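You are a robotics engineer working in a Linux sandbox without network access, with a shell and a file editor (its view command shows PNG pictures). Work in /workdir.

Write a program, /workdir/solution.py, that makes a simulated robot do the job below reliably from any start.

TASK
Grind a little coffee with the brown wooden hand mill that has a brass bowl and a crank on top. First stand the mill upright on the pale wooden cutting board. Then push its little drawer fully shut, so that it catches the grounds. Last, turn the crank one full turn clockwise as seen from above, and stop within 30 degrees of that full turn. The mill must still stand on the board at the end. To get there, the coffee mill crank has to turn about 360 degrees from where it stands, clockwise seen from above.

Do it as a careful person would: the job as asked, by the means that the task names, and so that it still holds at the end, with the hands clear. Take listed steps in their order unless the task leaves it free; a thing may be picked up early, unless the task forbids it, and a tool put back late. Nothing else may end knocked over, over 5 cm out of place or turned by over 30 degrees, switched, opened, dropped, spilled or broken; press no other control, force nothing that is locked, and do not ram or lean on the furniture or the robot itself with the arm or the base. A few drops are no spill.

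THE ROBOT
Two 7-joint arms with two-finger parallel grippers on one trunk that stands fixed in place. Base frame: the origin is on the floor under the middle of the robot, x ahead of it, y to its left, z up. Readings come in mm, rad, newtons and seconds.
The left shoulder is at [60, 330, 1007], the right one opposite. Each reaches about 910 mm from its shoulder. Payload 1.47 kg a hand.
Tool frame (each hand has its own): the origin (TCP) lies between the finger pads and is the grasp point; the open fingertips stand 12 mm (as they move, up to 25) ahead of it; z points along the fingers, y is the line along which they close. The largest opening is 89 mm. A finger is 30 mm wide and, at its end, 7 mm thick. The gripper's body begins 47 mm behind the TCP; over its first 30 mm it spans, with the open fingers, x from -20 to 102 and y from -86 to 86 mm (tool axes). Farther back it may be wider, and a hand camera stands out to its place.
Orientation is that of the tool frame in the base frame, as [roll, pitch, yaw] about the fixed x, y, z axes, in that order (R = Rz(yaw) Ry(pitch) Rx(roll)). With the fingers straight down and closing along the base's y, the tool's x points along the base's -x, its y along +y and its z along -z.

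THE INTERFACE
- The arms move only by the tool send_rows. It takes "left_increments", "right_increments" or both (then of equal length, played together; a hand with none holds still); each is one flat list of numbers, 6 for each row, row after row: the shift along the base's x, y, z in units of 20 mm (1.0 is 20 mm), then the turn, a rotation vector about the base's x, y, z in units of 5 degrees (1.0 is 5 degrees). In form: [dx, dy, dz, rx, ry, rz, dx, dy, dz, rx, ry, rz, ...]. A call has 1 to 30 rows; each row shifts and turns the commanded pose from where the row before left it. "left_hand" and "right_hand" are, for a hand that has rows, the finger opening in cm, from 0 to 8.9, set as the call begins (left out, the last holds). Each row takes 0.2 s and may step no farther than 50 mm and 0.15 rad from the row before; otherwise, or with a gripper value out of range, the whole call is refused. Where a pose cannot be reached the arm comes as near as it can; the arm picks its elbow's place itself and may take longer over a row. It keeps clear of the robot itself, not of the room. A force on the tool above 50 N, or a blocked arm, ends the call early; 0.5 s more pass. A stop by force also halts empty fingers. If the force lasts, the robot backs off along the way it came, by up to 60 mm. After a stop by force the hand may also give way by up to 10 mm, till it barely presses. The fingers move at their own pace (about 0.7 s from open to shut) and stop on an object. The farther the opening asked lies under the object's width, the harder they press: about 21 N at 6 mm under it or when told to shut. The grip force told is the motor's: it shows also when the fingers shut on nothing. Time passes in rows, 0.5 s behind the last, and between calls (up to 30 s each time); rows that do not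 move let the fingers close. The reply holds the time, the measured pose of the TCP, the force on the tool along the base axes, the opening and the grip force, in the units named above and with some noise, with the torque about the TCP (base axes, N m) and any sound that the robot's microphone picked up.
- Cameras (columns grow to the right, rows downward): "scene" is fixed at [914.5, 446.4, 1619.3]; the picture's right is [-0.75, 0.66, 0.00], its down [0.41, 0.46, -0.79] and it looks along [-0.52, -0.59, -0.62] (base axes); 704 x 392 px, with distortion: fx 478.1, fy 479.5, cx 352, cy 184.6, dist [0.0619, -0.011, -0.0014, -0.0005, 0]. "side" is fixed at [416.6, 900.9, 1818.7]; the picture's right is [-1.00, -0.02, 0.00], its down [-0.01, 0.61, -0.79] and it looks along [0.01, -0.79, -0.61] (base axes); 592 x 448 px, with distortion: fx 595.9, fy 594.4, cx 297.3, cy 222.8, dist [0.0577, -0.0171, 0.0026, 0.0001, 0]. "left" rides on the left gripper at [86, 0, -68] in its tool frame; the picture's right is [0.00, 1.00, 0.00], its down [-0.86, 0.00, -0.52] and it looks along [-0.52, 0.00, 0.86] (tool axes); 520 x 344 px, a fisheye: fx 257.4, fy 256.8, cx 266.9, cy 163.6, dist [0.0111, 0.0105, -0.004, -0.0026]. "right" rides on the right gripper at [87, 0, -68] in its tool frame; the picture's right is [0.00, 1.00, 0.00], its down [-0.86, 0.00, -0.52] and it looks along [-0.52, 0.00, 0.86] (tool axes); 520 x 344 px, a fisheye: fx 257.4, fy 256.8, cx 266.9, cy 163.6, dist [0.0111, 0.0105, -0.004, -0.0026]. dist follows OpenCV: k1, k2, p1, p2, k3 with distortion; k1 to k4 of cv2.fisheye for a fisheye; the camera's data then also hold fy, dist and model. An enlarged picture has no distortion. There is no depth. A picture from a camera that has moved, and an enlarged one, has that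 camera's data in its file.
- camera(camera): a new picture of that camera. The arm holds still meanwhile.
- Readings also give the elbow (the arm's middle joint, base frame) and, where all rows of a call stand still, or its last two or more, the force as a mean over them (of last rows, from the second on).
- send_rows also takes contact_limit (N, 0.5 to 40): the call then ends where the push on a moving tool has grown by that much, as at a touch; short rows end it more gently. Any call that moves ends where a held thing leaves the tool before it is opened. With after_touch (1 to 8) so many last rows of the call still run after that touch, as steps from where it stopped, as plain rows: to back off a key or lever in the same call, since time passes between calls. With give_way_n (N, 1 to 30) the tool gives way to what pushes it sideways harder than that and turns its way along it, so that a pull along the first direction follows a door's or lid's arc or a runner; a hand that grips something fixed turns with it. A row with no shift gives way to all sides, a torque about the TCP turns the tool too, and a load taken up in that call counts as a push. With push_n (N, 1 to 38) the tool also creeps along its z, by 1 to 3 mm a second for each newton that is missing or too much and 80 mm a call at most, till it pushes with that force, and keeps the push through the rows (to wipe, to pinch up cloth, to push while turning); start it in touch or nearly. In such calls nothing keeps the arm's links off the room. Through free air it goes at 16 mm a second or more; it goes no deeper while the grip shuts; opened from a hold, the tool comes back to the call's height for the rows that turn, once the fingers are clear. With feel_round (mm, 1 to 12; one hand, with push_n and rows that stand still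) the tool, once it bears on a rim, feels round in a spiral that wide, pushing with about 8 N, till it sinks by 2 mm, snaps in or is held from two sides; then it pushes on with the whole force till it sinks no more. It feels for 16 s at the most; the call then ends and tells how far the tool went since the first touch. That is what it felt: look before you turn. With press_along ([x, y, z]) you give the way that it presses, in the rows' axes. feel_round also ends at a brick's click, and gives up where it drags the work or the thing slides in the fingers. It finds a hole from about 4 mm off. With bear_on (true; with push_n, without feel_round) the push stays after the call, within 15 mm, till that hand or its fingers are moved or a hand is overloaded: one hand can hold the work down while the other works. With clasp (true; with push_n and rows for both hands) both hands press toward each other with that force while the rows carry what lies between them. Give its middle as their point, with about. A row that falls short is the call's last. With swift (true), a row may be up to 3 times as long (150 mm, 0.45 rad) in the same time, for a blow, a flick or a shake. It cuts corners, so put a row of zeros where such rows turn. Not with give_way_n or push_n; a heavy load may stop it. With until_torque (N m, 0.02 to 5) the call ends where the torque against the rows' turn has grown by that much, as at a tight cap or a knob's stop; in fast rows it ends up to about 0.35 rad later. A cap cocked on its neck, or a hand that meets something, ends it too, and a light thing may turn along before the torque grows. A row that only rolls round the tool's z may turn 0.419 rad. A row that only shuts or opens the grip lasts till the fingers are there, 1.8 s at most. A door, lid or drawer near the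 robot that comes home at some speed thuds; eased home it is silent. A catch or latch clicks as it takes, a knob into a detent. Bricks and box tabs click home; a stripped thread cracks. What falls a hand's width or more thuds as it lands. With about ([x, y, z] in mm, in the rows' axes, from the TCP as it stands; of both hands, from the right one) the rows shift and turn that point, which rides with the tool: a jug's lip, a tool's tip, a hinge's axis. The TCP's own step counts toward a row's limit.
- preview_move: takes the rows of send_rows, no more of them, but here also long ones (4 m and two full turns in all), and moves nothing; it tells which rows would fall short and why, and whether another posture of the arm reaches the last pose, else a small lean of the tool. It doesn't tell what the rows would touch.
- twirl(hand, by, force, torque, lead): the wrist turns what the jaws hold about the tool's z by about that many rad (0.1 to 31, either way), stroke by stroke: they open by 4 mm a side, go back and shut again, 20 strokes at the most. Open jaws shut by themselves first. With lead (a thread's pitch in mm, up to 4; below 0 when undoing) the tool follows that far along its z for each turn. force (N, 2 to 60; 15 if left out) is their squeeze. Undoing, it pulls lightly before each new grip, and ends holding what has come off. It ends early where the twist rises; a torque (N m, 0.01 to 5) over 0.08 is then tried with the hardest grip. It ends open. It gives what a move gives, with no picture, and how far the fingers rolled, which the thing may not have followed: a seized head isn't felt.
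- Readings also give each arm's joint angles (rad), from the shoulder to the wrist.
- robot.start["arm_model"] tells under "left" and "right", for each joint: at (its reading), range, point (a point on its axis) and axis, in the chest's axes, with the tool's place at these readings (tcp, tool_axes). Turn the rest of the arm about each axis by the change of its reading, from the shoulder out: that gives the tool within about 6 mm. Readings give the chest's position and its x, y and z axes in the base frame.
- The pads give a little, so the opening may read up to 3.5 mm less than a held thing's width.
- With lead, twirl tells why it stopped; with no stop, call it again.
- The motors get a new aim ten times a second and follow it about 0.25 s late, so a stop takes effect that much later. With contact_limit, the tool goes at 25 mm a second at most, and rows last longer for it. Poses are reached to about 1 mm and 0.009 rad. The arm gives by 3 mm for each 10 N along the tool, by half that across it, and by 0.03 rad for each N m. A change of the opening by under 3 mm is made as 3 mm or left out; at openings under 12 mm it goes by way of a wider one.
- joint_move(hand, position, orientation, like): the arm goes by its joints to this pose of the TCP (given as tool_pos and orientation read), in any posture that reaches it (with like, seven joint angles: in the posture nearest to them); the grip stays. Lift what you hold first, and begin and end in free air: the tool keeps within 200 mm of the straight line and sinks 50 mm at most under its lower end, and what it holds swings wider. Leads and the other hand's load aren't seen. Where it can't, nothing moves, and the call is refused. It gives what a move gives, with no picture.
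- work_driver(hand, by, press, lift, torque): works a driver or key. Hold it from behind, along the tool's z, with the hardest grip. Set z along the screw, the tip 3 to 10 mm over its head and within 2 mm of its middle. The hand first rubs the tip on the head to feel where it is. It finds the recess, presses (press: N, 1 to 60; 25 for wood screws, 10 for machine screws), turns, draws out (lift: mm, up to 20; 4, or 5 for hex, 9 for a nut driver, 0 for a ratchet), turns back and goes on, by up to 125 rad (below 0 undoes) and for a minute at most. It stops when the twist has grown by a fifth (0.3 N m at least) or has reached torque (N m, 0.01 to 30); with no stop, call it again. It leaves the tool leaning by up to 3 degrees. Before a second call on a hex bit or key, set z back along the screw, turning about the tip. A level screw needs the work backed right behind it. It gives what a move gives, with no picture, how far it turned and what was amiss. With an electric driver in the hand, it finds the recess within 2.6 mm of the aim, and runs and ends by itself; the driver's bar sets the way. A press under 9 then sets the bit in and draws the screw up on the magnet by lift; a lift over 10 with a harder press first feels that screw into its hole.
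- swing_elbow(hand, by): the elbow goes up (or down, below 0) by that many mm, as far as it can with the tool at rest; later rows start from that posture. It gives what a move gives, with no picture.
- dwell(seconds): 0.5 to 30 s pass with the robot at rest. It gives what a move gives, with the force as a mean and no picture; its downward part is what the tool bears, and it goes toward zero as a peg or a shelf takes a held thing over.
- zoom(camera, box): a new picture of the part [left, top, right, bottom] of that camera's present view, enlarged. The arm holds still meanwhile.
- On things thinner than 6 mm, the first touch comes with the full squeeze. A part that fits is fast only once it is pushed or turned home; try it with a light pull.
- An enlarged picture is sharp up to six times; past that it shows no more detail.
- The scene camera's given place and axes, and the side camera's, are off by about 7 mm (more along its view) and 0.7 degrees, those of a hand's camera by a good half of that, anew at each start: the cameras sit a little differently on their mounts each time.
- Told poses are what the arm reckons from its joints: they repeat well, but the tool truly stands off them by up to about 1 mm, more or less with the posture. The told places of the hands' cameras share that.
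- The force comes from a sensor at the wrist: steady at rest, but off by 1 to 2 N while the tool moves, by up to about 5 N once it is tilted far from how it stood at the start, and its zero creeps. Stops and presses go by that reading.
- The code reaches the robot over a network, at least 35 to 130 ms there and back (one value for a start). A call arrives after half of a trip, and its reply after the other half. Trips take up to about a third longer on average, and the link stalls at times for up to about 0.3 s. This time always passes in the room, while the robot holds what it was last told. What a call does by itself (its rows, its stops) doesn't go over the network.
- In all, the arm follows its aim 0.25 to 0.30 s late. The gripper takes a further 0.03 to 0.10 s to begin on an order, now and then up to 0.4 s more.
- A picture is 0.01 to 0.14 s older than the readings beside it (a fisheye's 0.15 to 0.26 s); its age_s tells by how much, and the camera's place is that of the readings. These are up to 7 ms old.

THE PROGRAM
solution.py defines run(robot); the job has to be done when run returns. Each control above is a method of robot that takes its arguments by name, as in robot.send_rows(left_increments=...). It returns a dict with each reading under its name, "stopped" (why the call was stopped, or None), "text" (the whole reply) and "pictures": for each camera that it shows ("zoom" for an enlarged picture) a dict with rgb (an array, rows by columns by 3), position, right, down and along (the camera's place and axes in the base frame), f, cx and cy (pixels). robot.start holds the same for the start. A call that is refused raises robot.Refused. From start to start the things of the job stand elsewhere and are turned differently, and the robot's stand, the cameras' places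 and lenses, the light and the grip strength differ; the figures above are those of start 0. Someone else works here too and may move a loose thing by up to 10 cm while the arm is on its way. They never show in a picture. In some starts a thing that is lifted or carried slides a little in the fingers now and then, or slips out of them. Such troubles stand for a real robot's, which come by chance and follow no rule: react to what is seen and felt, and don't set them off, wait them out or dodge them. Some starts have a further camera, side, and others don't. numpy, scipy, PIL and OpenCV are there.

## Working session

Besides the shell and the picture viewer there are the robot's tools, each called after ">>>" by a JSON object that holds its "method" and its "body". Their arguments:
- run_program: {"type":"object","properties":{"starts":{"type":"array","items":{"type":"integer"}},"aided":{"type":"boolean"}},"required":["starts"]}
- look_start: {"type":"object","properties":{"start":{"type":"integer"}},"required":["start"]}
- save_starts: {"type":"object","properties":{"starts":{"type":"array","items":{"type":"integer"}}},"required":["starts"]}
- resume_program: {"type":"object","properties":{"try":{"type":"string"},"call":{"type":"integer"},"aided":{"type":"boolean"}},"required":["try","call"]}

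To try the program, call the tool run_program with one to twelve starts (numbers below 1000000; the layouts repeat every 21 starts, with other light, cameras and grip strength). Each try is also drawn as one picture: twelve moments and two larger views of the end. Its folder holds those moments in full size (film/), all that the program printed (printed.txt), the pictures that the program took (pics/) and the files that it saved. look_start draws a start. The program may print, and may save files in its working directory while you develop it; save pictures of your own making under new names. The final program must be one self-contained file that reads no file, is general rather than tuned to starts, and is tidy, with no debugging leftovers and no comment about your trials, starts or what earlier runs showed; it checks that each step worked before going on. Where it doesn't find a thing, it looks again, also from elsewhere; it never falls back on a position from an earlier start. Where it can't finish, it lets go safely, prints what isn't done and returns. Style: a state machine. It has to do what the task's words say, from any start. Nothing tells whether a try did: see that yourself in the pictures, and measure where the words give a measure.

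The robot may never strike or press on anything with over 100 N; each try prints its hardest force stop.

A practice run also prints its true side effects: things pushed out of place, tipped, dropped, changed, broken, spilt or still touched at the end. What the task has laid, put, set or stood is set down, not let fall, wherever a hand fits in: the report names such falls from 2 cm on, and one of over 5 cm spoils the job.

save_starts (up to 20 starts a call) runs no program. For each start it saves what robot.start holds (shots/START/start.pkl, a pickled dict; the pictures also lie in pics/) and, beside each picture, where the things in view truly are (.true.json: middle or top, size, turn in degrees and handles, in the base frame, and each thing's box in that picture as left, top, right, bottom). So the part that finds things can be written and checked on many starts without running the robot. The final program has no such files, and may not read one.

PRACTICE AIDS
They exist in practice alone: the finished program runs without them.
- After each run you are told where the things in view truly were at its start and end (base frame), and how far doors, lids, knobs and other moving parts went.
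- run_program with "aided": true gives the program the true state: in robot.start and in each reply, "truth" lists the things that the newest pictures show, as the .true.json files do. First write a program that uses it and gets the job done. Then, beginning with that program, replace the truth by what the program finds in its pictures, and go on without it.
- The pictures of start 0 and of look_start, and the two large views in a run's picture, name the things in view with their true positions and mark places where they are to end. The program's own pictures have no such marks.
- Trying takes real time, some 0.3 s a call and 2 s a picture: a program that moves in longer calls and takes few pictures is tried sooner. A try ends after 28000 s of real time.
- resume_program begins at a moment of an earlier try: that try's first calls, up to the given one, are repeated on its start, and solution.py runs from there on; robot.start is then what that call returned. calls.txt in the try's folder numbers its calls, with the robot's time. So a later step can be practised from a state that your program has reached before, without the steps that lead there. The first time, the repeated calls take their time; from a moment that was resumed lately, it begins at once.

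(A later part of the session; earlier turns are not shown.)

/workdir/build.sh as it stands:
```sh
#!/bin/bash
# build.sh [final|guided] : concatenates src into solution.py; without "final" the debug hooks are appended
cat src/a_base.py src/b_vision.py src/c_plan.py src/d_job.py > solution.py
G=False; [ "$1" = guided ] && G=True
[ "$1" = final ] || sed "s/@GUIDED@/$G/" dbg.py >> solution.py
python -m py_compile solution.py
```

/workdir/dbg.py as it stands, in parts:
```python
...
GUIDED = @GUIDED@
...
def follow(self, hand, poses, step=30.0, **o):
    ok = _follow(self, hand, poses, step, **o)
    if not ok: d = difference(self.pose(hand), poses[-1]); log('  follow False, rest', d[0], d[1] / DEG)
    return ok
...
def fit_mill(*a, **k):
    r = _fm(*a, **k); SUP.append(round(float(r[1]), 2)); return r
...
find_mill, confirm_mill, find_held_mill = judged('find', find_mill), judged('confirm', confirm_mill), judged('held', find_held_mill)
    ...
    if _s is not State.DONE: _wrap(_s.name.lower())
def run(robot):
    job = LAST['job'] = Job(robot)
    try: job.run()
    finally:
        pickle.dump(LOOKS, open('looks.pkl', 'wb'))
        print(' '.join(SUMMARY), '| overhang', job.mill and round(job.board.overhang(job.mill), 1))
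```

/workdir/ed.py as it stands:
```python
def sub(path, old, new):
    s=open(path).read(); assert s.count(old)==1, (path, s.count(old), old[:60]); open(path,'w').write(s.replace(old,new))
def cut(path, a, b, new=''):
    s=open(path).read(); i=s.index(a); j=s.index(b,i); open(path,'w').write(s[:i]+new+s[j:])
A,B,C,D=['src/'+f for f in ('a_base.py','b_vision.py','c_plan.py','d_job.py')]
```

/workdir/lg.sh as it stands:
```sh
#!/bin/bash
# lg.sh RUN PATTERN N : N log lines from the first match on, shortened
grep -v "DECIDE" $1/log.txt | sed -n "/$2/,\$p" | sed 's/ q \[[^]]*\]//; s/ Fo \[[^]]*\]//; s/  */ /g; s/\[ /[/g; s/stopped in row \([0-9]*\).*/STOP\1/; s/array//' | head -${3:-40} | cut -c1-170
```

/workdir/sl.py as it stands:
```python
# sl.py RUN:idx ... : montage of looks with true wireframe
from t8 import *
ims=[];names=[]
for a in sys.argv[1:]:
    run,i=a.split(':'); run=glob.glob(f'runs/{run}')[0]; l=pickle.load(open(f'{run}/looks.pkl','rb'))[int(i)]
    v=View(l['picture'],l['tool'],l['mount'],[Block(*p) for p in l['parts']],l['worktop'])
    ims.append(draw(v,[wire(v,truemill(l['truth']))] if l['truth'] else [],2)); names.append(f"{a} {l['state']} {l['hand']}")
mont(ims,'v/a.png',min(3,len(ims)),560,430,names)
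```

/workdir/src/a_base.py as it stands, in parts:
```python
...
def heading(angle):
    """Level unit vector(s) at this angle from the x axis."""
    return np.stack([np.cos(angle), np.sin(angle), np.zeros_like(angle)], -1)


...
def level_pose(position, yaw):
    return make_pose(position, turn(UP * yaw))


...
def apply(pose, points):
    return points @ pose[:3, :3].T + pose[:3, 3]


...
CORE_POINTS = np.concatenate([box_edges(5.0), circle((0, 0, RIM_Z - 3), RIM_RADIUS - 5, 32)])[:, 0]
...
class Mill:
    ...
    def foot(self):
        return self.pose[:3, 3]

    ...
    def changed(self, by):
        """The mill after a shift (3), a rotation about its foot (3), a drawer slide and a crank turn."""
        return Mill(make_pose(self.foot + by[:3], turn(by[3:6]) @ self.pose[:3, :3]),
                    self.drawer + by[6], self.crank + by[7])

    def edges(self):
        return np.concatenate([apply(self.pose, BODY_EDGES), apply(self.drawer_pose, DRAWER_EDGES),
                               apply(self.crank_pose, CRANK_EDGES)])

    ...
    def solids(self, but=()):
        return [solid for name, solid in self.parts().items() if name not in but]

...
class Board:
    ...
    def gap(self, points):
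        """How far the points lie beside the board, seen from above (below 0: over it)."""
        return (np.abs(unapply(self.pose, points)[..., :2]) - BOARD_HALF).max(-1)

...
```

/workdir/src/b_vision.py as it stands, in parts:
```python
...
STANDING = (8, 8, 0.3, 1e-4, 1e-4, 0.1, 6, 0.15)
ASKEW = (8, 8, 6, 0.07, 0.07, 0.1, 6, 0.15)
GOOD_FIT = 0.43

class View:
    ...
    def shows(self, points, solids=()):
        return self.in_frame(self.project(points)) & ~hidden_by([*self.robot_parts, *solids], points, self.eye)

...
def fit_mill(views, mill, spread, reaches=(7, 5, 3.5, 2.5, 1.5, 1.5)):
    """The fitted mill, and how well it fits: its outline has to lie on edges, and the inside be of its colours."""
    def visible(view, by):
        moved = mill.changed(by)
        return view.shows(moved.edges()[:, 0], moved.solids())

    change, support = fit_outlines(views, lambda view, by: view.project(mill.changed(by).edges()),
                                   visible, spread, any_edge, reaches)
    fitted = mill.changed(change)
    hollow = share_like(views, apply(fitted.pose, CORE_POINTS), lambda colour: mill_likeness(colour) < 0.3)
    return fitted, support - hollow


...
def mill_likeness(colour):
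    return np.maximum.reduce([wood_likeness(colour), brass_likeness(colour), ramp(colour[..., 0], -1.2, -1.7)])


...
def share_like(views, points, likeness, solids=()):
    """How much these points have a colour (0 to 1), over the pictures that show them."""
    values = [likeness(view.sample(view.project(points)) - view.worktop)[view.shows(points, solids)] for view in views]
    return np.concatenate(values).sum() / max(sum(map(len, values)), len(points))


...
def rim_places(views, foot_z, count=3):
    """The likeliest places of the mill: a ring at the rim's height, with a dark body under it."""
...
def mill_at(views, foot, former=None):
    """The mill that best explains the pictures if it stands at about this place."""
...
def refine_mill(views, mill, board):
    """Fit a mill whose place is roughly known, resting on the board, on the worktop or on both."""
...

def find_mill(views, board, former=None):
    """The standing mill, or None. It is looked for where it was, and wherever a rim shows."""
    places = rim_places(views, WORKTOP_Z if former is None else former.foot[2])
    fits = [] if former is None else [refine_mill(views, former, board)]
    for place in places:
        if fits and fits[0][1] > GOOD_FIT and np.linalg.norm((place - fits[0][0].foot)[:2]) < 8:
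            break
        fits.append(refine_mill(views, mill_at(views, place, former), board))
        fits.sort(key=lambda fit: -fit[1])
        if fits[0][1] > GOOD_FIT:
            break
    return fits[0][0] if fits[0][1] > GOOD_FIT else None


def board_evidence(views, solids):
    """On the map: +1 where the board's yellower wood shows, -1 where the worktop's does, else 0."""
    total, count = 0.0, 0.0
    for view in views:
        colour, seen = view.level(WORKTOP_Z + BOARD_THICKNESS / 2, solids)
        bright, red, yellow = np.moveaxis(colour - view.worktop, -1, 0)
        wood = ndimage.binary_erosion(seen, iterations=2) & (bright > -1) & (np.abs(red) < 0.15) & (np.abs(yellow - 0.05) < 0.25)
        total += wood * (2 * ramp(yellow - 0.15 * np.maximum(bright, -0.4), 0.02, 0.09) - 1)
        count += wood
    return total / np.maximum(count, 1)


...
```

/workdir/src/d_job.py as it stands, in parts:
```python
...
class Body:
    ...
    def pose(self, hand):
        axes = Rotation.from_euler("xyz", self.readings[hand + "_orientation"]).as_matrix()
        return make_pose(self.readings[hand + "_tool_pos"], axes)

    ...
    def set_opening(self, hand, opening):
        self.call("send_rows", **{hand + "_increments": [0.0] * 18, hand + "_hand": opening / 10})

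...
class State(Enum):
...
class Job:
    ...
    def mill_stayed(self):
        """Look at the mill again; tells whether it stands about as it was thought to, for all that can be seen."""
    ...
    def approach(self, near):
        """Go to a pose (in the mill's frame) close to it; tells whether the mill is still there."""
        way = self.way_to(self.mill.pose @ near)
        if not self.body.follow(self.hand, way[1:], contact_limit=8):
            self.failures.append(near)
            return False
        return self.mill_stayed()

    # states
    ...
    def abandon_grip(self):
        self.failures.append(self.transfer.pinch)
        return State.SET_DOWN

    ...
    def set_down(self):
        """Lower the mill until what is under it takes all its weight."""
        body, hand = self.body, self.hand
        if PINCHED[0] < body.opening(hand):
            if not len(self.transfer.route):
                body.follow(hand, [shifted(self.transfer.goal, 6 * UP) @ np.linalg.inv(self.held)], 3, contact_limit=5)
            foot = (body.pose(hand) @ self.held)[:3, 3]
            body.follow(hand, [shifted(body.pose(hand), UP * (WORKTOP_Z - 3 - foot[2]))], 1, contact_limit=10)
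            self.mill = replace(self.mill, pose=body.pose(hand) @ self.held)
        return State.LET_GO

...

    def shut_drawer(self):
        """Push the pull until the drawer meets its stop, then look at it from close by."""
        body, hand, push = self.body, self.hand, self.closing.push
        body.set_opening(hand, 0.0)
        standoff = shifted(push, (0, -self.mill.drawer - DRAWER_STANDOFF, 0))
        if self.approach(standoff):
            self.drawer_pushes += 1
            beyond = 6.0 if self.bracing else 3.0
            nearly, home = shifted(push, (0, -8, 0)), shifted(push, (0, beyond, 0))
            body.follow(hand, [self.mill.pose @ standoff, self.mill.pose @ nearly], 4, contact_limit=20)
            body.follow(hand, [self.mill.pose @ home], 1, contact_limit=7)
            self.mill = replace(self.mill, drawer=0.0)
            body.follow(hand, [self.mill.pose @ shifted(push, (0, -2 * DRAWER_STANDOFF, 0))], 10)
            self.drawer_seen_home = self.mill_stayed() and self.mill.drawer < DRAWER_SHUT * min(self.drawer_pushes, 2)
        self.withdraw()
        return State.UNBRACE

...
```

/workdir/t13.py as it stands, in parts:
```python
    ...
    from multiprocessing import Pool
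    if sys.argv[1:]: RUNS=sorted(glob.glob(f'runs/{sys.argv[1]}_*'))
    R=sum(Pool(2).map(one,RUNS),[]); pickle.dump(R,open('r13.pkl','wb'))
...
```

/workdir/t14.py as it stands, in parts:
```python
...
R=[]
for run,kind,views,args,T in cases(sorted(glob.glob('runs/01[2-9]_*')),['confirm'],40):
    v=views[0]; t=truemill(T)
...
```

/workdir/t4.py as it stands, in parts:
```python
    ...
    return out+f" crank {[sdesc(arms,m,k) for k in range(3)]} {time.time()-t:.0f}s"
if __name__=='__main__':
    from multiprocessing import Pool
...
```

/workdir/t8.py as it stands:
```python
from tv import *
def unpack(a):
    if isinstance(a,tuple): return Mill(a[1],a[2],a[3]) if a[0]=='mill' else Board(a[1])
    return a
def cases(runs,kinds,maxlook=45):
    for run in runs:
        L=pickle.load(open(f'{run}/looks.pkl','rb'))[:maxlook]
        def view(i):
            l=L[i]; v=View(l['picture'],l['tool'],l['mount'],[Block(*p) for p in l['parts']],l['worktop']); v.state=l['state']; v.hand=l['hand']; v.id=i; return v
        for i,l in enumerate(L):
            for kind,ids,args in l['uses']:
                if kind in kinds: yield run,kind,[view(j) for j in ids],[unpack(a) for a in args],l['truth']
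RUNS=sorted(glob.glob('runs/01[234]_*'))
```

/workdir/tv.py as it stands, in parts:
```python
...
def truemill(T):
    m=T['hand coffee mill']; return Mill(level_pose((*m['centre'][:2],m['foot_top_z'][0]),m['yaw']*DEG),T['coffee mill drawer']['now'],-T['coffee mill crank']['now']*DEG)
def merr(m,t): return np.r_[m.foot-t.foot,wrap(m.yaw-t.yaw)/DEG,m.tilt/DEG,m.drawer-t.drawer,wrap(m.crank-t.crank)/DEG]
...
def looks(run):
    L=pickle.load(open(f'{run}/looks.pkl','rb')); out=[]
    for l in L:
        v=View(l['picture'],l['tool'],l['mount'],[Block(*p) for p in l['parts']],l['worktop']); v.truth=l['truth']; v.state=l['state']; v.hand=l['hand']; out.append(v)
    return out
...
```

>>> {"method": "run_program", "body": {"starts": [301,302,303,304,305,306,308,309,311,312,295,296], "aided": true}}

```text
start 301: the program ran to its end; ended at 246 s after 82 calls; force stops 0; side effects: none; picture: runs/016_start301/film.png
truly, at the start (base frame, mm): hand coffee mill middle [613.0, 176.0, 1009.0], turned -87.0 degrees; fruit board middle [576.0, -95.0, 939.0], turned -97.0 degrees; coffee mill drawer middle [553.0, 173.0, 964.0], slid to 50.0 (shut 0.0, open 70.0); coffee mill crank middle [617.0, 111.0, 1119.0], turned to -0.0 degrees (shut 0.0, open 360.0)
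truly, at the end (base frame, mm): hand coffee mill middle [578.0, -94.0, 1018.0], turned -99.0 degrees; fruit board middle [576.0, -95.0, 939.0], turned -97.0 degrees; coffee mill drawer middle [568.0, -93.0, 973.0], slid to 0.0 (shut 0.0, open 70.0); coffee mill crank middle [569.0, -159.0, 1128.0], turned to 359.3 degrees (shut 0.0, open 360.0)
truly, parts that move: coffee mill drawer slides from 0 (shut) to 70 (open) mm: 50 at the start, -0 to 50 on the way, 0 at the end; coffee mill crank turns from 0 (shut) to 360 (open) degrees: -0 at the start, -0.2 to 359.3 on the way, 359.3 at the end; dishcloth drawer slides from 0 (shut) to 377 (open) mm: 0 at the start, 0 to 0 on the way, 0 at the end; pepper roaster switch turns from -8 (shut) to 8 (open) degrees: -8 at the start, -8 to -8 on the way, -8 at the end; egg cooker switch turns from -8 (shut) to 8 (open) degrees: -8 at the start, -8 to -8 on the way, -8 at the end
The mill stands on the board with its drawer shut; the crank went 358 degrees.
SU RE LI BR SH TU TU TU | overhang -2.5

start 302: the program ran to its end; ended at 246 s after 80 calls; force stops 0; side effects: none; picture: runs/016_start302/film.png
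truly, at the start (base frame, mm): hand coffee mill middle [707.0, 188.0, 1009.0], turned -7.0 degrees; fruit board middle [647.0, -141.0, 939.0], turned -82.0 degrees; coffee mill drawer middle [699.0, 128.0, 964.0], slid to 50.0 (shut 0.0, open 70.0); coffee mill crank middle [772.0, 180.0, 1119.0], turned to -0.0 degrees (shut 0.0, open 360.0)
truly, at the end (base frame, mm): hand coffee mill middle [644.0, -139.0, 1018.0], turned 7.0 degrees; fruit board middle [647.0, -141.0, 939.0], turned -82.0 degrees; coffee mill drawer middle [645.0, -149.0, 973.0], slid to 0.0 (shut 0.0, open 70.0); coffee mill crank middle [709.0, -134.0, 1128.0], turned to 363.3 degrees (shut 0.0, open 360.0)
truly, parts that move: coffee mill drawer slides from 0 (shut) to 70 (open) mm: 50 at the start, -0 to 50 on the way, 0 at the end; coffee mill crank turns from 0 (shut) to 360 (open) degrees: -0 at the start, -0.3 to 363.3 on the way, 363.3 at the end; pepper roaster switch turns from -8 (shut) to 8 (open) degrees: -8 at the start, -8 to -8 on the way, -8 at the end; milk frother start button slides from 0 (shut) to 2 (open) mm: -0 at the start, -0 to -0 on the way, -0 at the end; dishcloth drawer slides from 0 (shut) to 377 (open) mm: 0 at the start, 0 to 0 on the way, 0 at the end; egg cooker switch turns from -8 (shut) to 8 (open) degrees: -8 at the start, -8 to -8 on the way, -8 at the end
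The mill stands on the board with its drawer shut; the crank went 363 degrees.
SU RE LI tilt3 BR SH TU TU TU | overhang -2.2

start 303: the program ran to its end; ended at 293 s after 103 calls; force stops 0; side effects: none; picture: runs/016_start303/film.png
truly, at the start (base frame, mm): hand coffee mill middle [626.0, 29.0, 1009.0], turned -164.0 degrees; fruit board middle [664.0, -227.0, 939.0], turned 172.0 degrees; coffee mill drawer middle [610.0, 87.0, 964.0], slid to 50.0 (shut 0.0, open 70.0); coffee mill crank middle [563.0, 12.0, 1119.0], turned to -0.0 degrees (shut 0.0, open 360.0)
truly, at the end (base frame, mm): hand coffee mill middle [666.0, -222.0, 1018.0], turned -8.0 degrees; fruit board middle [664.0, -227.0, 939.0], turned 172.0 degrees; coffee mill drawer middle [665.0, -232.0, 973.0], slid to 0.0 (shut 0.0, open 70.0); coffee mill crank middle [730.0, -233.0, 1128.0], turned to 361.1 degrees (shut 0.0, open 360.0)
truly, parts that move: coffee mill drawer slides from 0 (shut) to 70 (open) mm: 50 at the start, -0 to 50.1 on the way, 0 at the end; coffee mill crank turns from 0 (shut) to 360 (open) degrees: -0 at the start, -0.6 to 361.1 on the way, 361.1 at the end; pepper roaster switch turns from -8 (shut) to 8 (open) degrees: -8 at the start, -8 to -8 on the way, -8 at the end; dishcloth drawer slides from 0 (shut) to 377 (open) mm: 0 at the start, 0 to 0 on the way, 0 at the end; egg cooker switch turns from -8 (shut) to 8 (open) degrees: -8 at the start, -8 to -8 on the way, -8 at the end; picnic drawer slides from 0 (shut) to 377 (open) mm: 0 at the start, 0 to 0 on the way, 0 at the end; soda maker sealing collar slides from 0 (shut) to 8 (open) mm: 0.2 at the start, 0.2 to 0.2 on the way, 0.2 at the end
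The mill stands on the board with its drawer shut; the crank went 362 degrees.
SU RE LI RE LI BR SH TU TU TU | overhang -2.3

start 304: the program ran to its end; ended at 271 s after 96 calls; force stops 0; side effects: none; picture: runs/016_start304/film.png
truly, at the start (base frame, mm): hand coffee mill middle [711.0, 196.0, 1009.0], turned -54.0 degrees; fruit board middle [653.0, -129.0, 939.0], turned 7.0 degrees; coffee mill drawer middle [662.0, 161.0, 964.0], slid to 50.0 (shut 0.0, open 70.0); coffee mill crank middle [749.0, 143.0, 1119.0], turned to -0.0 degrees (shut 0.0, open 360.0)
truly, at the end (base frame, mm): hand coffee mill middle [654.0, -127.0, 1018.0], turned -83.0 degrees; fruit board middle [653.0, -129.0, 939.0], turned 7.0 degrees; coffee mill drawer middle [643.0, -128.0, 973.0], slid to 0.0 (shut 0.0, open 70.0); coffee mill crank middle [662.0, -191.0, 1128.0], turned to 359.0 degrees (shut 0.0, open 360.0)
truly, parts that move: coffee mill drawer slides from 0 (shut) to 70 (open) mm: 50 at the start, -0 to 50.1 on the way, 0 at the end; coffee mill crank turns from 0 (shut) to 360 (open) degrees: -0 at the start, -1.7 to 359 on the way, 359 at the end; dishcloth drawer slides from 0 (shut) to 377 (open) mm: 0 at the start, 0 to 0 on the way, 0 at the end; pepper roaster switch turns from -8 (shut) to 8 (open) degrees: -8 at the start, -8 to -8 on the way, -8 at the end; egg cooker switch turns from -8 (shut) to 8 (open) degrees: -8 at the start, -8 to -8 on the way, -8 at the end
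The mill stands on the board with its drawer shut; the crank went 360 degrees.
SU RE LI tilt3 RE LI BR SH TU TU TU | overhang -3.5

start 305: the program ran to its end; ended at 237 s after 82 calls; force stops 0; side effects: none; picture: runs/016_start305/film.png
truly, at the start (base frame, mm): hand coffee mill middle [613.0, 212.0, 1009.0], turned -52.0 degrees; fruit board middle [642.0, -133.0, 939.0], turned -168.0 degrees; coffee mill drawer middle [565.0, 175.0, 964.0], slid to 50.0 (shut 0.0, open 70.0); coffee mill crank middle [653.0, 160.0, 1119.0], turned to -0.0 degrees (shut 0.0, open 360.0)
truly, at the end (base frame, mm): hand coffee mill middle [644.0, -135.0, 1018.0], turned 7.0 degrees; fruit board middle [642.0, -133.0, 939.0], turned -168.0 degrees; coffee mill drawer middle [645.0, -145.0, 973.0], slid to 0.0 (shut 0.0, open 70.0); coffee mill crank middle [709.0, -129.0, 1128.0], turned to 362.2 degrees (shut 0.0, open 360.0)
truly, parts that move: coffee mill drawer slides from 0 (shut) to 70 (open) mm: 50 at the start, -0 to 50 on the way, 0 at the end; coffee mill crank turns from 0 (shut) to 360 (open) degrees: -0 at the start, -0.1 to 362.2 on the way, 362.2 at the end; dishcloth drawer slides from 0 (shut) to 377 (open) mm: 0 at the start, 0 to 0 on the way, 0 at the end; pepper roaster switch turns from -8 (shut) to 8 (open) degrees: -8 at the start, -8 to -8 on the way, -8 at the end; egg cooker switch turns from -8 (shut) to 8 (open) degrees: -8 at the start, -8 to -8 on the way, -8 at the end; picnic drawer slides from 0 (shut) to 377 (open) mm: 0 at the start, 0 to 0 on the way, 0 at the end; soda maker sealing collar slides from 0 (shut) to 8 (open) mm: 0.2 at the start, 0.2 to 0.2 on the way, 0.2 at the end
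The mill stands on the board with its drawer shut; the crank went 363 degrees.
SU RE LI tilt3 BR SH TU TU TU | overhang 0.6

start 306: the program ran to its end; ended at 282 s after 101 calls; force stops 0; side effects: none; picture: runs/016_start306/film.png
truly, at the start (base frame, mm): hand coffee mill middle [683.0, 305.0, 1009.0], turned -159.0 degrees; fruit board middle [679.0, -65.0, 939.0], turned -164.0 degrees; coffee mill drawer middle [661.0, 361.0, 964.0], slid to 50.0 (shut 0.0, open 70.0); coffee mill crank middle [622.0, 281.0, 1119.0], turned to -0.0 degrees (shut 0.0, open 360.0)
truly, at the end (base frame, mm): hand coffee mill middle [682.0, -62.0, 1018.0], turned -75.0 degrees; fruit board middle [679.0, -65.0, 939.0], turned -164.0 degrees; coffee mill drawer middle [672.0, -65.0, 973.0], slid to 0.0 (shut 0.0, open 70.0); coffee mill crank middle [699.0, -125.0, 1128.0], turned to 359.9 degrees (shut 0.0, open 360.0)
truly, parts that move: coffee mill drawer slides from 0 (shut) to 70 (open) mm: 50 at the start, -0 to 50.2 on the way, 0 at the end; coffee mill crank turns from 0 (shut) to 360 (open) degrees: -0 at the start, -0 to 359.9 on the way, 359.9 at the end; pepper roaster switch turns from -8 (shut) to 8 (open) degrees: -8 at the start, -8 to -8 on the way, -8 at the end; milk frother start button slides from 0 (shut) to 2 (open) mm: -0 at the start, -0 to -0 on the way, -0 at the end; dishcloth drawer slides from 0 (shut) to 377 (open) mm: 0 at the start, 0 to 0 on the way, 0 at the end; egg cooker switch turns from -8 (shut) to 8 (open) degrees: -8 at the start, -8 to -8 on the way, -8 at the end
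The mill stands on the board with its drawer shut; the crank went 359 degrees.
SU RE LI RE LI BR SH TU TU TU | overhang -1.9

start 308: the program ran to its end; ended at 236 s after 80 calls; force stops 0; side effects: none; picture: runs/016_start308/film.png
truly, at the start (base frame, mm): hand coffee mill middle [639.0, 30.0, 1009.0], turned 98.0 degrees; fruit board middle [592.0, -231.0, 939.0], turned -13.0 degrees; coffee mill drawer middle [699.0, 38.0, 964.0], slid to 50.0 (shut 0.0, open 70.0); coffee mill crank middle [630.0, 95.0, 1119.0], turned to -0.0 degrees (shut 0.0, open 360.0)
truly, at the end (base frame, mm): hand coffee mill middle [596.0, -228.0, 1018.0], turned 167.0 degrees; fruit board middle [592.0, -231.0, 939.0], turned -12.0 degrees; coffee mill drawer middle [598.0, -218.0, 973.0], slid to 0.0 (shut 0.0, open 70.0); coffee mill crank middle [532.0, -215.0, 1128.0], turned to 357.7 degrees (shut 0.0, open 360.0)
truly, parts that move: coffee mill drawer slides from 0 (shut) to 70 (open) mm: 50 at the start, -0 to 50 on the way, 0 at the end; coffee mill crank turns from 0 (shut) to 360 (open) degrees: -0 at the start, -0 to 357.7 on the way, 357.7 at the end; pepper roaster switch turns from -8 (shut) to 8 (open) degrees: -8 at the start, -8 to -8 on the way, -8 at the end; dishcloth drawer slides from 0 (shut) to 377 (open) mm: 0 at the start, 0 to 0 on the way, 0 at the end; egg cooker switch turns from -8 (shut) to 8 (open) degrees: -8 at the start, -8 to -8 on the way, -8 at the end; picnic drawer slides from 0 (shut) to 377 (open) mm: 0 at the start, 0 to 0 on the way, 0 at the end
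The mill stands on the board with its drawer shut; the crank went 357 degrees.
SU RE LI BR SH TU TU TU | overhang -1.8

start 309: the program ran to its end; ended at 248 s after 81 calls; force stops 0; side effects: none; picture: runs/016_start309/film.png
truly, at the start (base frame, mm): hand coffee mill middle [672.0, 77.0, 1009.0], turned 27.0 degrees; fruit board middle [708.0, -179.0, 939.0], turned 172.0 degrees; coffee mill drawer middle [699.0, 23.0, 964.0], slid to 50.0 (shut 0.0, open 70.0); coffee mill crank middle [730.0, 106.0, 1119.0], turned to -0.0 degrees (shut 0.0, open 360.0)
truly, at the end (base frame, mm): hand coffee mill middle [710.0, -180.0, 1018.0], turned -8.0 degrees; fruit board middle [708.0, -179.0, 939.0], turned 172.0 degrees; coffee mill drawer middle [709.0, -190.0, 973.0], slid to 0.0 (shut 0.0, open 70.0); coffee mill crank middle [775.0, -191.0, 1128.0], turned to 362.1 degrees (shut 0.0, open 360.0)
truly, parts that move: coffee mill drawer slides from 0 (shut) to 70 (open) mm: 50 at the start, -0 to 50 on the way, 0 at the end; coffee mill crank turns from 0 (shut) to 360 (open) degrees: -0 at the start, -0 to 362.1 on the way, 362.1 at the end; dishcloth drawer slides from 0 (shut) to 377 (open) mm: 0 at the start, 0 to 0 on the way, 0 at the end; pepper roaster switch turns from -8 (shut) to 8 (open) degrees: -8 at the start, -8 to -8 on the way, -8 at the end; egg cooker switch turns from -8 (shut) to 8 (open) degrees: -8 at the start, -8 to -8 on the way, -8 at the end; soda maker sealing collar slides from 0 (shut) to 8 (open) mm: 0.2 at the start, 0.2 to 0.2 on the way, 0.2 at the end
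The mill stands on the board with its drawer shut; the crank went 361 degrees.
SU RE LI BR SH TU TU TU | overhang -4.1

start 311: the program ran to its end; ended at 240 s after 84 calls; force stops 0; side effects: none; picture: runs/016_start311/film.png
truly, at the start (base frame, mm): hand coffee mill middle [651.0, 93.0, 1009.0], turned -11.0 degrees; fruit board middle [645.0, -180.0, 939.0], turned 57.0 degrees; coffee mill drawer middle [639.0, 34.0, 964.0], slid to 50.0 (shut 0.0, open 70.0); coffee mill crank middle [715.0, 80.0, 1119.0], turned to -0.0 degrees (shut 0.0, open 360.0)
truly, at the end (base frame, mm): hand coffee mill middle [645.0, -178.0, 1018.0], turned -35.0 degrees; fruit board middle [645.0, -180.0, 939.0], turned 57.0 degrees; coffee mill drawer middle [639.0, -186.0, 973.0], slid to 0.0 (shut 0.0, open 70.0); coffee mill crank middle [697.0, -217.0, 1128.0], turned to 362.5 degrees (shut 0.0, open 360.0)
truly, parts that move: coffee mill drawer slides from 0 (shut) to 70 (open) mm: 50 at the start, -0 to 50 on the way, 0 at the end; coffee mill crank turns from 0 (shut) to 360 (open) degrees: -0 at the start, -0 to 362.5 on the way, 362.5 at the end; dishcloth drawer slides from 0 (shut) to 377 (open) mm: 0 at the start, 0 to 0 on the way, 0 at the end; pepper roaster switch turns from -8 (shut) to 8 (open) degrees: -8 at the start, -8 to -8 on the way, -8 at the end; egg cooker switch turns from -8 (shut) to 8 (open) degrees: -8 at the start, -8 to -8 on the way, -8 at the end; picnic drawer slides from 0 (shut) to 377 (open) mm: 0 at the start, 0 to 0 on the way, 0 at the end
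The mill stands on the board with its drawer shut; the crank went 360 degrees.
SU RE LI BR SH TU TU TU | overhang -3.7

start 312: the program ran to its end; ended at 290 s after 102 calls; force stops 0; side effects: none; picture: runs/016_start312/film.png
truly, at the start (base frame, mm): hand coffee mill middle [712.0, 132.0, 1009.0], turned 41.0 degrees; fruit board middle [709.0, -136.0, 939.0], turned 9.0 degrees; coffee mill drawer middle [751.0, 86.0, 964.0], slid to 50.0 (shut 0.0, open 70.0); coffee mill crank middle [761.0, 175.0, 1119.0], turned to -0.0 degrees (shut 0.0, open 360.0)
truly, at the end (base frame, mm): hand coffee mill middle [714.0, -132.0, 1018.0], turned -80.0 degrees; fruit board middle [709.0, -136.0, 939.0], turned 9.0 degrees; coffee mill drawer middle [704.0, -133.0, 973.0], slid to 0.0 (shut 0.0, open 70.0); coffee mill crank middle [727.0, -196.0, 1128.0], turned to 358.3 degrees (shut 0.0, open 360.0)
truly, parts that move: coffee mill drawer slides from 0 (shut) to 70 (open) mm: 50 at the start, -0 to 50.1 on the way, 0 at the end; coffee mill crank turns from 0 (shut) to 360 (open) degrees: -0 at the start, -0 to 358.3 on the way, 358.3 at the end; dishcloth drawer slides from 0 (shut) to 377 (open) mm: 0 at the start, 0 to 0 on the way, 0 at the end; pepper roaster switch turns from -8 (shut) to 8 (open) degrees: -8 at the start, -8 to -8 on the way, -8 at the end; egg cooker switch turns from -8 (shut) to 8 (open) degrees: -8 at the start, -8 to -8 on the way, -8 at the end
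The mill stands on the board with its drawer shut; the crank went 358 degrees.
SU RE LI RE LI BR SH TU TU TU | overhang 0.7

start 295: the program ran to its end; ended at 237 s after 81 calls; force stops 0; side effects: none; picture: runs/016_start295/film.png
truly, at the start (base frame, mm): hand coffee mill middle [662.0, 12.0, 1009.0], turned 2.0 degrees; fruit board middle [682.0, -184.0, 939.0], turned 149.0 degrees; coffee mill drawer middle [664.0, -48.0, 964.0], slid to 50.0 (shut 0.0, open 70.0); coffee mill crank middle [727.0, 14.0, 1119.0], turned to -0.0 degrees (shut 0.0, open 360.0)
truly, at the end (base frame, mm): hand coffee mill middle [681.0, -180.0, 1018.0], turned -32.0 degrees; fruit board middle [682.0, -184.0, 939.0], turned 149.0 degrees; coffee mill drawer middle [675.0, -189.0, 973.0], slid to 0.0 (shut 0.0, open 70.0); coffee mill crank middle [735.0, -216.0, 1128.0], turned to 361.1 degrees (shut 0.0, open 360.0)
truly, parts that move: coffee mill drawer slides from 0 (shut) to 70 (open) mm: 50 at the start, -0 to 50 on the way, 0 at the end; coffee mill crank turns from 0 (shut) to 360 (open) degrees: -0 at the start, -0 to 361.1 on the way, 361.1 at the end; dishcloth drawer slides from 0 (shut) to 377 (open) mm: 0 at the start, 0 to 0 on the way, 0 at the end; pepper roaster switch turns from -8 (shut) to 8 (open) degrees: -8 at the start, -8 to -8 on the way, -8 at the end; egg cooker switch turns from -8 (shut) to 8 (open) degrees: -8 at the start, -8 to -8 on the way, -8 at the end; picnic drawer slides from 0 (shut) to 377 (open) mm: 0 at the start, 0 to 0 on the way, 0 at the end; soda maker sealing collar slides from 0 (shut) to 8 (open) mm: 0.2 at the start, 0.2 to 0.2 on the way, 0.2 at the end
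The mill stands on the board with its drawer shut; the crank went 361 degrees.
SU RE LI BR SH TU TU TU | overhang -2.9

start 296: the program ran to its end; ended at 309 s after 107 calls; force stops 0; side effects: none; picture: runs/016_start296/film.png
truly, at the start (base frame, mm): hand coffee mill middle [659.0, 4.0, 1009.0], turned -122.0 degrees; fruit board middle [731.0, -205.0, 939.0], turned 4.0 degrees; coffee mill drawer middle [608.0, 36.0, 964.0], slid to 50.0 (shut 0.0, open 70.0); coffee mill crank middle [624.0, -51.0, 1119.0], turned to -0.0 degrees (shut 0.0, open 360.0)
truly, at the end (base frame, mm): hand coffee mill middle [732.0, -208.0, 1018.0], turned 1.0 degrees; fruit board middle [731.0, -205.0, 939.0], turned 4.0 degrees; coffee mill drawer middle [732.0, -218.0, 973.0], slid to 0.0 (shut 0.0, open 70.0); coffee mill crank middle [797.0, -208.0, 1128.0], turned to 361.4 degrees (shut 0.0, open 360.0)
truly, parts that move: coffee mill drawer slides from 0 (shut) to 70 (open) mm: 50 at the start, -0 to 52.6 on the way, 0 at the end; coffee mill crank turns from 0 (shut) to 360 (open) degrees: -0 at the start, -1.4 to 361.4 on the way, 361.4 at the end; pepper roaster switch turns from -8 (shut) to 8 (open) degrees: -8 at the start, -8 to -8 on the way, -8 at the end; dishcloth drawer slides from 0 (shut) to 377 (open) mm: 0 at the start, 0 to 0 on the way, 0 at the end; egg cooker switch turns from -8 (shut) to 8 (open) degrees: -8 at the start, -8 to -8 on the way, -8 at the end; soda maker sealing collar slides from 0 (shut) to 8 (open) mm: 0.2 at the start, 0.2 to 0.2 on the way, 0.2 at the end; soda maker gas button slides from 0 (shut) to 2 (open) mm: -0 at the start, -0 to -0 on the way, -0 at the end
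The mill stands on the board with its drawer shut; the crank went 363 degrees.
SU RE LI RE LI tilt3 BR no19 BR SH TU TU TU err34 | overhang -1.6
```

```bash
cd /workdir; cat > dist.py <<'E'
# dist.py RUNGLOB : true moves of mill/board between looks while the mill is not held, and slips
import pickle,glob,sys,numpy as np
for run in sorted(glob.glob(f'runs/{sys.argv[1]}')):
    L=pickle.load(open(f'{run}/looks.pkl','rb')); out=[]
    for i,(a,b) in enumerate(zip(L,L[1:]),1):
        for name in ('hand coffee mill','fruit board'):
            if name in a['truth'] and name in b['truth']:
                p,q=a['truth'][name],b['truth'][name]; d=np.linalg.norm(np.subtract(p['centre'][:2],q['centre'][:2])); y=(q['yaw']-p['yaw']+180)%360-180
                if (d>3 or abs(y)>3) and (name[0]=='f' or 'carry' not in (a['state'],b['state'])): out.append(f"{name[0]}{i}:{a['state'][:4]}>{b['state'][:4]} {d:.0f}mm {y:.0f}deg")
    if out: print(run,out)
E
python dist.py '01[56]_*'; grep -h "plan\|^[A-Z]" runs/016_start304/log.txt | grep -v "DECIDE" | head -22 | tr '\n' ';'; echo; grep -h "look19\|look34\|look18" runs/016_start296/log.txt; python sl.py 016_start296:19 016_start296:34 016_start296:18
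```

```text
SURVEY left turned 0;REACH left turned 0; plan left cost 9.2 bearing 210 lean -10 high goal [ 653. -128.  944.] yaw -82;LIFT left turned 0;CARRY left turned 0;SET_DOWN left turned 0;LET_GO left turned 0;INSPECT left turned 0;REACH left turned 1; plan left cost 9.0 bearing 210 lean -10 high goal [ 653. -128.  944.] yaw -82;LIFT left turned 1;CARRY left turned 1;CARRY left turned 1;CARRY left turned 1;SET_DOWN left turned 1;LET_GO left turned 1;INSPECT left turned 1;BRACE left turned 0;SHUT_DRAWER right turned 0;UNBRACE right turned 0;INSPECT left turned 0;TURN_CRANK left turned 0;
 look18 confirm [ 727.4 -208.7  943.6    4.     0.    50.1   -0.9] err [-1.6  0.3 -0.4  0.   0.  -2.5  0.2] [0.76] 
 look19 confirm None err None [0.4] [ 729.  -209.   944.     4.     0.    52.6   -1.1]
 look34 find [ 727.9 -208.2  943.6    0.7    0.     3.1    1.6] err [-4.1 -0.2 -0.4 -0.3  0.   3.1  0.2] [0.55, 0.54] 
 look34 board (array([ 728., -209.]), 4) err [-3. -4.  0.] [] same
```

View /workdir/v/a.png

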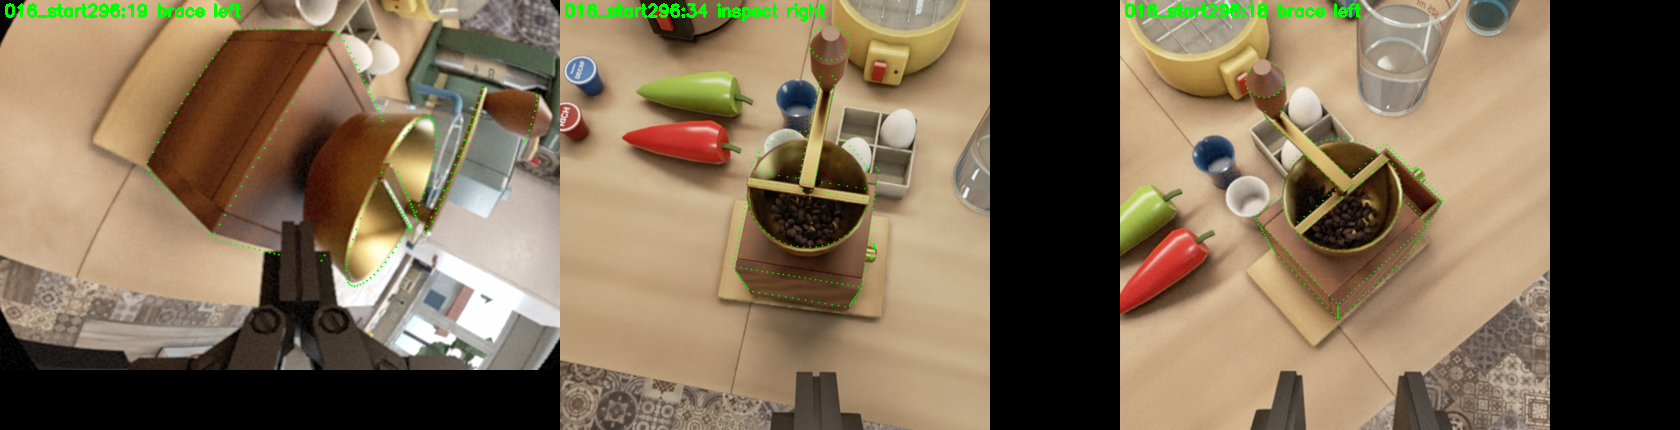

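```bash
cd /workdir; ./lg.sh runs/016_start304 LIFT 22; echo; ./lg.sh runs/016_start305 SHUT_DRAWER 22 | grep -v joint
```

```text
LIFT left turned 0
 #13 send_ left n=3 t=43 p [666. 213.7 1078.9] F [3. -0.2 1.2] w 7.9 26.7 
 #14 send_ left n=9 t=46 p [665.6 213.8 1102.2] F [0.3 -0.1 -8.7] w 7.7 27.1 
CARRY left turned 0
 look6 held [714.6 194. 959. -53.5 2.6 48.2 -10.1] err [3.6 -2. 3. 0.5 -0.4 -1.9 -10.2] [0.75, 0.78, 0.45] 
 look6 board (([653., -128.]), 8) err [0. 1. 1.] [] same
 #17 send_ left n=15 t=52 p [626.7 118. 1108.3] F [0.2 -0.1 -0.1] w 0.0 21.7 STOP15
 follow False, rest [-1. 1. -7.9] [0.1 0.5 0.1]
SET_DOWN left turned 0
LET_GO left turned 0
 #18 send_ left n=3 t=53 p [626.9 118.1 1107. ] F [-0.2 -0.3 -0.5] w 31.9 0.1 
 #19 send_ left n=5 t=55 p [616.3 124.6 1150.4] F [0.3 -0.4 -0.5] w 31.9 0.1 
 #20 send_ left n=10 t=58 p [548. 229.3 1245. ] F [-0.1 -0.1 -0.7] w 31.9 0.1 
INSPECT left turned 0
 look7 find [669.7 94.5 934.8 -65. 0. 47.8 -1.6] err [1.7 1.5 -0.2 -0. 0. -2.2 -0. ] [-0.62, -0.61, 0.12, 0.14, 0.12, 0.37, 0.65, 0.67] 
 look7 board (([653., -128.]), 8) err [0. 1. 1.] [] same
REACH left turned 1
 plan left cost 9.0 bearing 210 lean -10 high goal [653. -128. 944.] yaw -82
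 #22 joint left n=0 t=65 p [510.8 154.9 1245. ] F [0. -0.2 -0.4] w 31.9 0.0 
 look8 confirm [669.9 92.9 934.8 -65.3 0. 48.8 -1.6] err [1.9 -0.1 -0.2 -0.3 0. -1.2 -0. ] [0.7] 
 #24 send_ left n=3 t=66 p [511.2 155.4 1244.9] F [0. 0.1 -0.6] w 31.9 0.1 
 #25 send_ left n=16 t=74 p [620.3 127.1 1120.4] F [0.2 -0.1 -0.3] w 31.9 0.0 

SHUT_DRAWER right turned 1
 #38 send_ right n=3 t=100 p [399.9 -429.7 1290.2] F [-0.4 -0.4 -0.9] w 0.0 23.1 
 #39 send_ right n=16 t=120 p [661.5 -305.2 984.3] F [-1.1 -0.3 -0.6] w 0.0 22.4 
 look16 confirm [642.4 -135.2 943. 6.8 0. 48.8 0.2] err [-0.6 -0.2 -1. -0.2 0. -1.1 -0.2] [0.83] 
 #41 send_ right n=18 t=124 p [651. -249.1 983.8] F [-2.2 -3.3 -0.3] w 0.0 22.8 
 #42 send_ right n=17 t=128 p [650.3 -239.5 984.4] F [-1.9 -2.9 0.7] w 0.0 23.1 STOP17
 follow False, rest [-1.8 6.7 -0.6] [0.3 -0.3 0.4]
 #43 send_ right n=4 t=130 p [653.8 -276.9 983. ] F [-1.2 -0.2 -0.3] w 0.0 22.7 
 look17 confirm [643.1 -134.9 943. 6.6 0. -0.1 0.2] err [0.1 0.1 -1. -0.4 0. -0.1 -0.2] [0.89] 
 #45 send_ right n=16 t=134 p [400.5 -430.2 1289.4] F [-0.3 -0.9 -0.6] w 0.0 22.7 
UNBRACE right turned 1
 #46 send_ left n=3 t=135 p [585.8 -90.9 1065. ] F [-0.7 0. 0.3] w 0.0 22.5 
 follow False, rest [0.2 -0.4 20.7] [-1.1 -1.5 -0. ]
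 #47 send_ left n=3 t=136 p [585.9 -91.4 1086.3] F [-0.7 0.3 0.4] w 0.0 23.1 
 #48 send_ left n=15 t=140 p [510.1 -29.3 1244.8] F [-0.3 -0.5 0.7] w 0.0 22.7 
INSPECT left turned 1
 look18 find [642.3 -134.4 943.8 8.1 0. -0.1 0.1] err [-0.7 0.6 -0.2 1.1 0. -0.1 -0.3] [0.71, 0.7] 
 look18 board (([644., -134.]), 12) err [2. -1. 0.] [] same
TURN_CRANK left turned 1
 look19 confirm [643.3 -135.3 943.6 7.2 0. 3.6 0.1] err [0.3 -0.3 -0.4 0.2 0. 3.6 -0.3] [0.82] 
```

```bash
cd /workdir
cat > t12.py <<'E'
from t8 import *
def top_like(c): return (c[...,0]>-0.7)&(np.abs(c[...,1])<0.1)&(np.abs(c[...,2]-0.03)<0.15)
def one(run):
    out=[]
    for run,kind,views,args,T in cases([run],['confirm'],36):
        t=truemill(T); v=views[0]
        if len(views)>1 or v.shows(t.edges()[:,0],t.solids()).mean()<.15: continue
        rng=np.random.default_rng(v.id)
        for r in (0,20,45):
            d=heading(rng.uniform(0,6.28))*r
            m0=t.changed(np.r_[d,0,0,rng.normal()*0.15*(r>0),0,0]); m,q=fit_mill(views,m0,STANDING)
            P=apply(m.pose,CORE_POINTS); h1=share_like(views,P,lambda c:mill_likeness(c)<0.3); h2=share_like(views,P,top_like)
            e=merr(m,t); out.append((run[-8:],v.id,v.state,r,np.linalg.norm(e[:2])+abs(e[3]),q+h1,h1,h2))
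    return out
if __name__=='__main__':
    from multiprocessing import Pool
    R=sum(Pool(2).map(one,sorted(glob.glob('runs/01[2-9]_*'))),[]); pickle.dump(R,open('r12.pkl','wb'))
    G=np.array([r[5:] for r in R if r[3]==0]); Bd=np.array([r[5:] for r in R if r[4]>15 and r[2]!='shut_drawer'])
    for name,w in (('support',(1,0,0)),('h1',(1,-1,0)),('h1/2',(1,-.5,0)),('h2',(1,0,-1)),('2h2',(1,0,-2))):
        print(name,'good',np.sort(G@w)[:5].round(2),len(G),'bad',np.sort(Bd@w)[::-1][[0,2,5,10,20]].round(2),len(Bd))
E
OMP_NUM_THREADS=1 timeout 570 python t12.py
```

```text
support good [0.48 0.5  0.53 0.54 0.54] 423 bad [0.6  0.53 0.52 0.51 0.47] 687
h1 good [0.43 0.44 0.46 0.46 0.48] 423 bad [0.54 0.46 0.44 0.38 0.35] 687
h1/2 good [0.48 0.5  0.5  0.5  0.51] 423 bad [0.57 0.49 0.47 0.43 0.4 ] 687
h2 good [0.48 0.5  0.51 0.51 0.53] 423 bad [0.58 0.5  0.48 0.44 0.4 ] 687
2h2 good [0.48 0.48 0.48 0.5  0.52] 423 bad [0.56 0.5  0.47 0.4  0.36] 687
```

```bash
cd /workdir; python - <<'E'
from ed import *
sub(B,'return fitted, support - hollow','return fitted, support - hollow / 2')
sub(B,'GOOD_FIT = 0.43','GOOD_FIT = 0.44')
cut(B,'def find_mill(','def board_evidence','''def find_mill(views, board, former):
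    """The standing mill, or None. It is looked for where it was, and wherever a rim shows."""
    mill, quality = refine_mill(views, former, board)
    for place in rim_places(views, mill.foot[2]):
        if quality < GOOD_FIT or np.linalg.norm((place - mill.foot)[:2]) > 8:
            other = refine_mill(views, mill_at(views, place, former), board)
            mill, quality = max((mill, quality), other, key=lambda fit: fit[1])
        if quality > GOOD_FIT + 0.1:
            break
    return mill if quality > GOOD_FIT else None


''')
sub(D,'''        if not self.body.follow(self.hand, way[1:], contact_limit=8):
            self.failures.append(near)
            return False
        return self.mill_stayed()
''','''        arrived = self.body.follow(self.hand, way[1:], contact_limit=8) and self.mill_stayed()
        if not arrived:
            self.failures.append(near)
        return arrived
''')
sub(D,'''contact_limit=10)
            self.mill = replace(self.mill, pose=body.pose(hand) @ self.held)
        return State.LET_GO''','''contact_limit=10)
        self.mill = replace(self.mill, pose=body.pose(hand) @ self.held)
        return State.LET_GO''')
s=open('dbg.py').read()
s=s.replace('def run(robot):\n    job =','''FAULT = '@FAULT@'
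def inject(robot):
    rng = np.random.default_rng(int(abs(sum(robot.start['left_joint angles'])) * 1e4)); done = set()
    mode = FAULT.split(',')[rng.integers(len(FAULT.split(',')))]
    d = heading(rng.uniform(0, 6.28)) * rng.uniform(40, 100); spin = rng.normal() * 0.2
    def once(k):
        if k in done: return False
        done.add(k); SUMMARY.append(f'<{mode} {d[0]:.0f},{d[1]:.0f}>'); return True
    _ap, _su, _ca = Job.approach, Job.survey, Job.carry
    def approach(self, near):
        if mode == CUR[0] and once(0): self.mill = self.mill.changed(np.r_[d * [.5 if d[0] > 0 else 1, 1, 1], 0, 0, spin, 0, 0])
        return _ap(self, near)
    def survey(self):
        r = _su(self)
        if mode in ('board', 'late') and once(0):
            self.board = Board(level_pose(self.board.middle + d * [.5, 1, 1], self.board.yaw + spin))
        return r
    def carry(self):
        global find_board
        if mode == 'edge' and 0 not in done and not self.transfer.low:
            R = self.transfer.route; g = self.board.gap(R[:, :3, 3]) if len(R) else np.array([])
            k = np.flatnonzero(g < rng.uniform(-20, 30))
            if len(k) and k[0] < 8 and once(0):
                self.body.follow(self.hand, R[:k[0] + 1] @ np.linalg.inv(self.held), 10); self.body.set_opening(self.hand, 30); self.body.set_opening(self.hand, 30)
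                return self.abandon_grip()
        keep = find_board
        if mode == 'late' and not any(s.startswith('SU') for s in SUMMARY[1:]): find_board = lambda v, s, f=None: f
        try: return _ca(self)
        finally: find_board = keep
    Job.approach, Job.survey, Job.carry = approach, survey, carry
def run(robot):
    if FAULT: inject(robot)
    job =''')
open('dbg.py','w').write(s)
s=open('build.sh').read().replace('sed "s/@GUIDED@/$G/"','sed "s/@GUIDED@/$G/; s/@FAULT@/$2/"').replace('[final|guided]','[final|guided|plain FAULTS(reach,brace,turn_crank,board,late,edge)]'); open('build.sh','w').write(s)
E
./build.sh plain reach,reach,board,late,edge,edge
```

```text
(no output)
```

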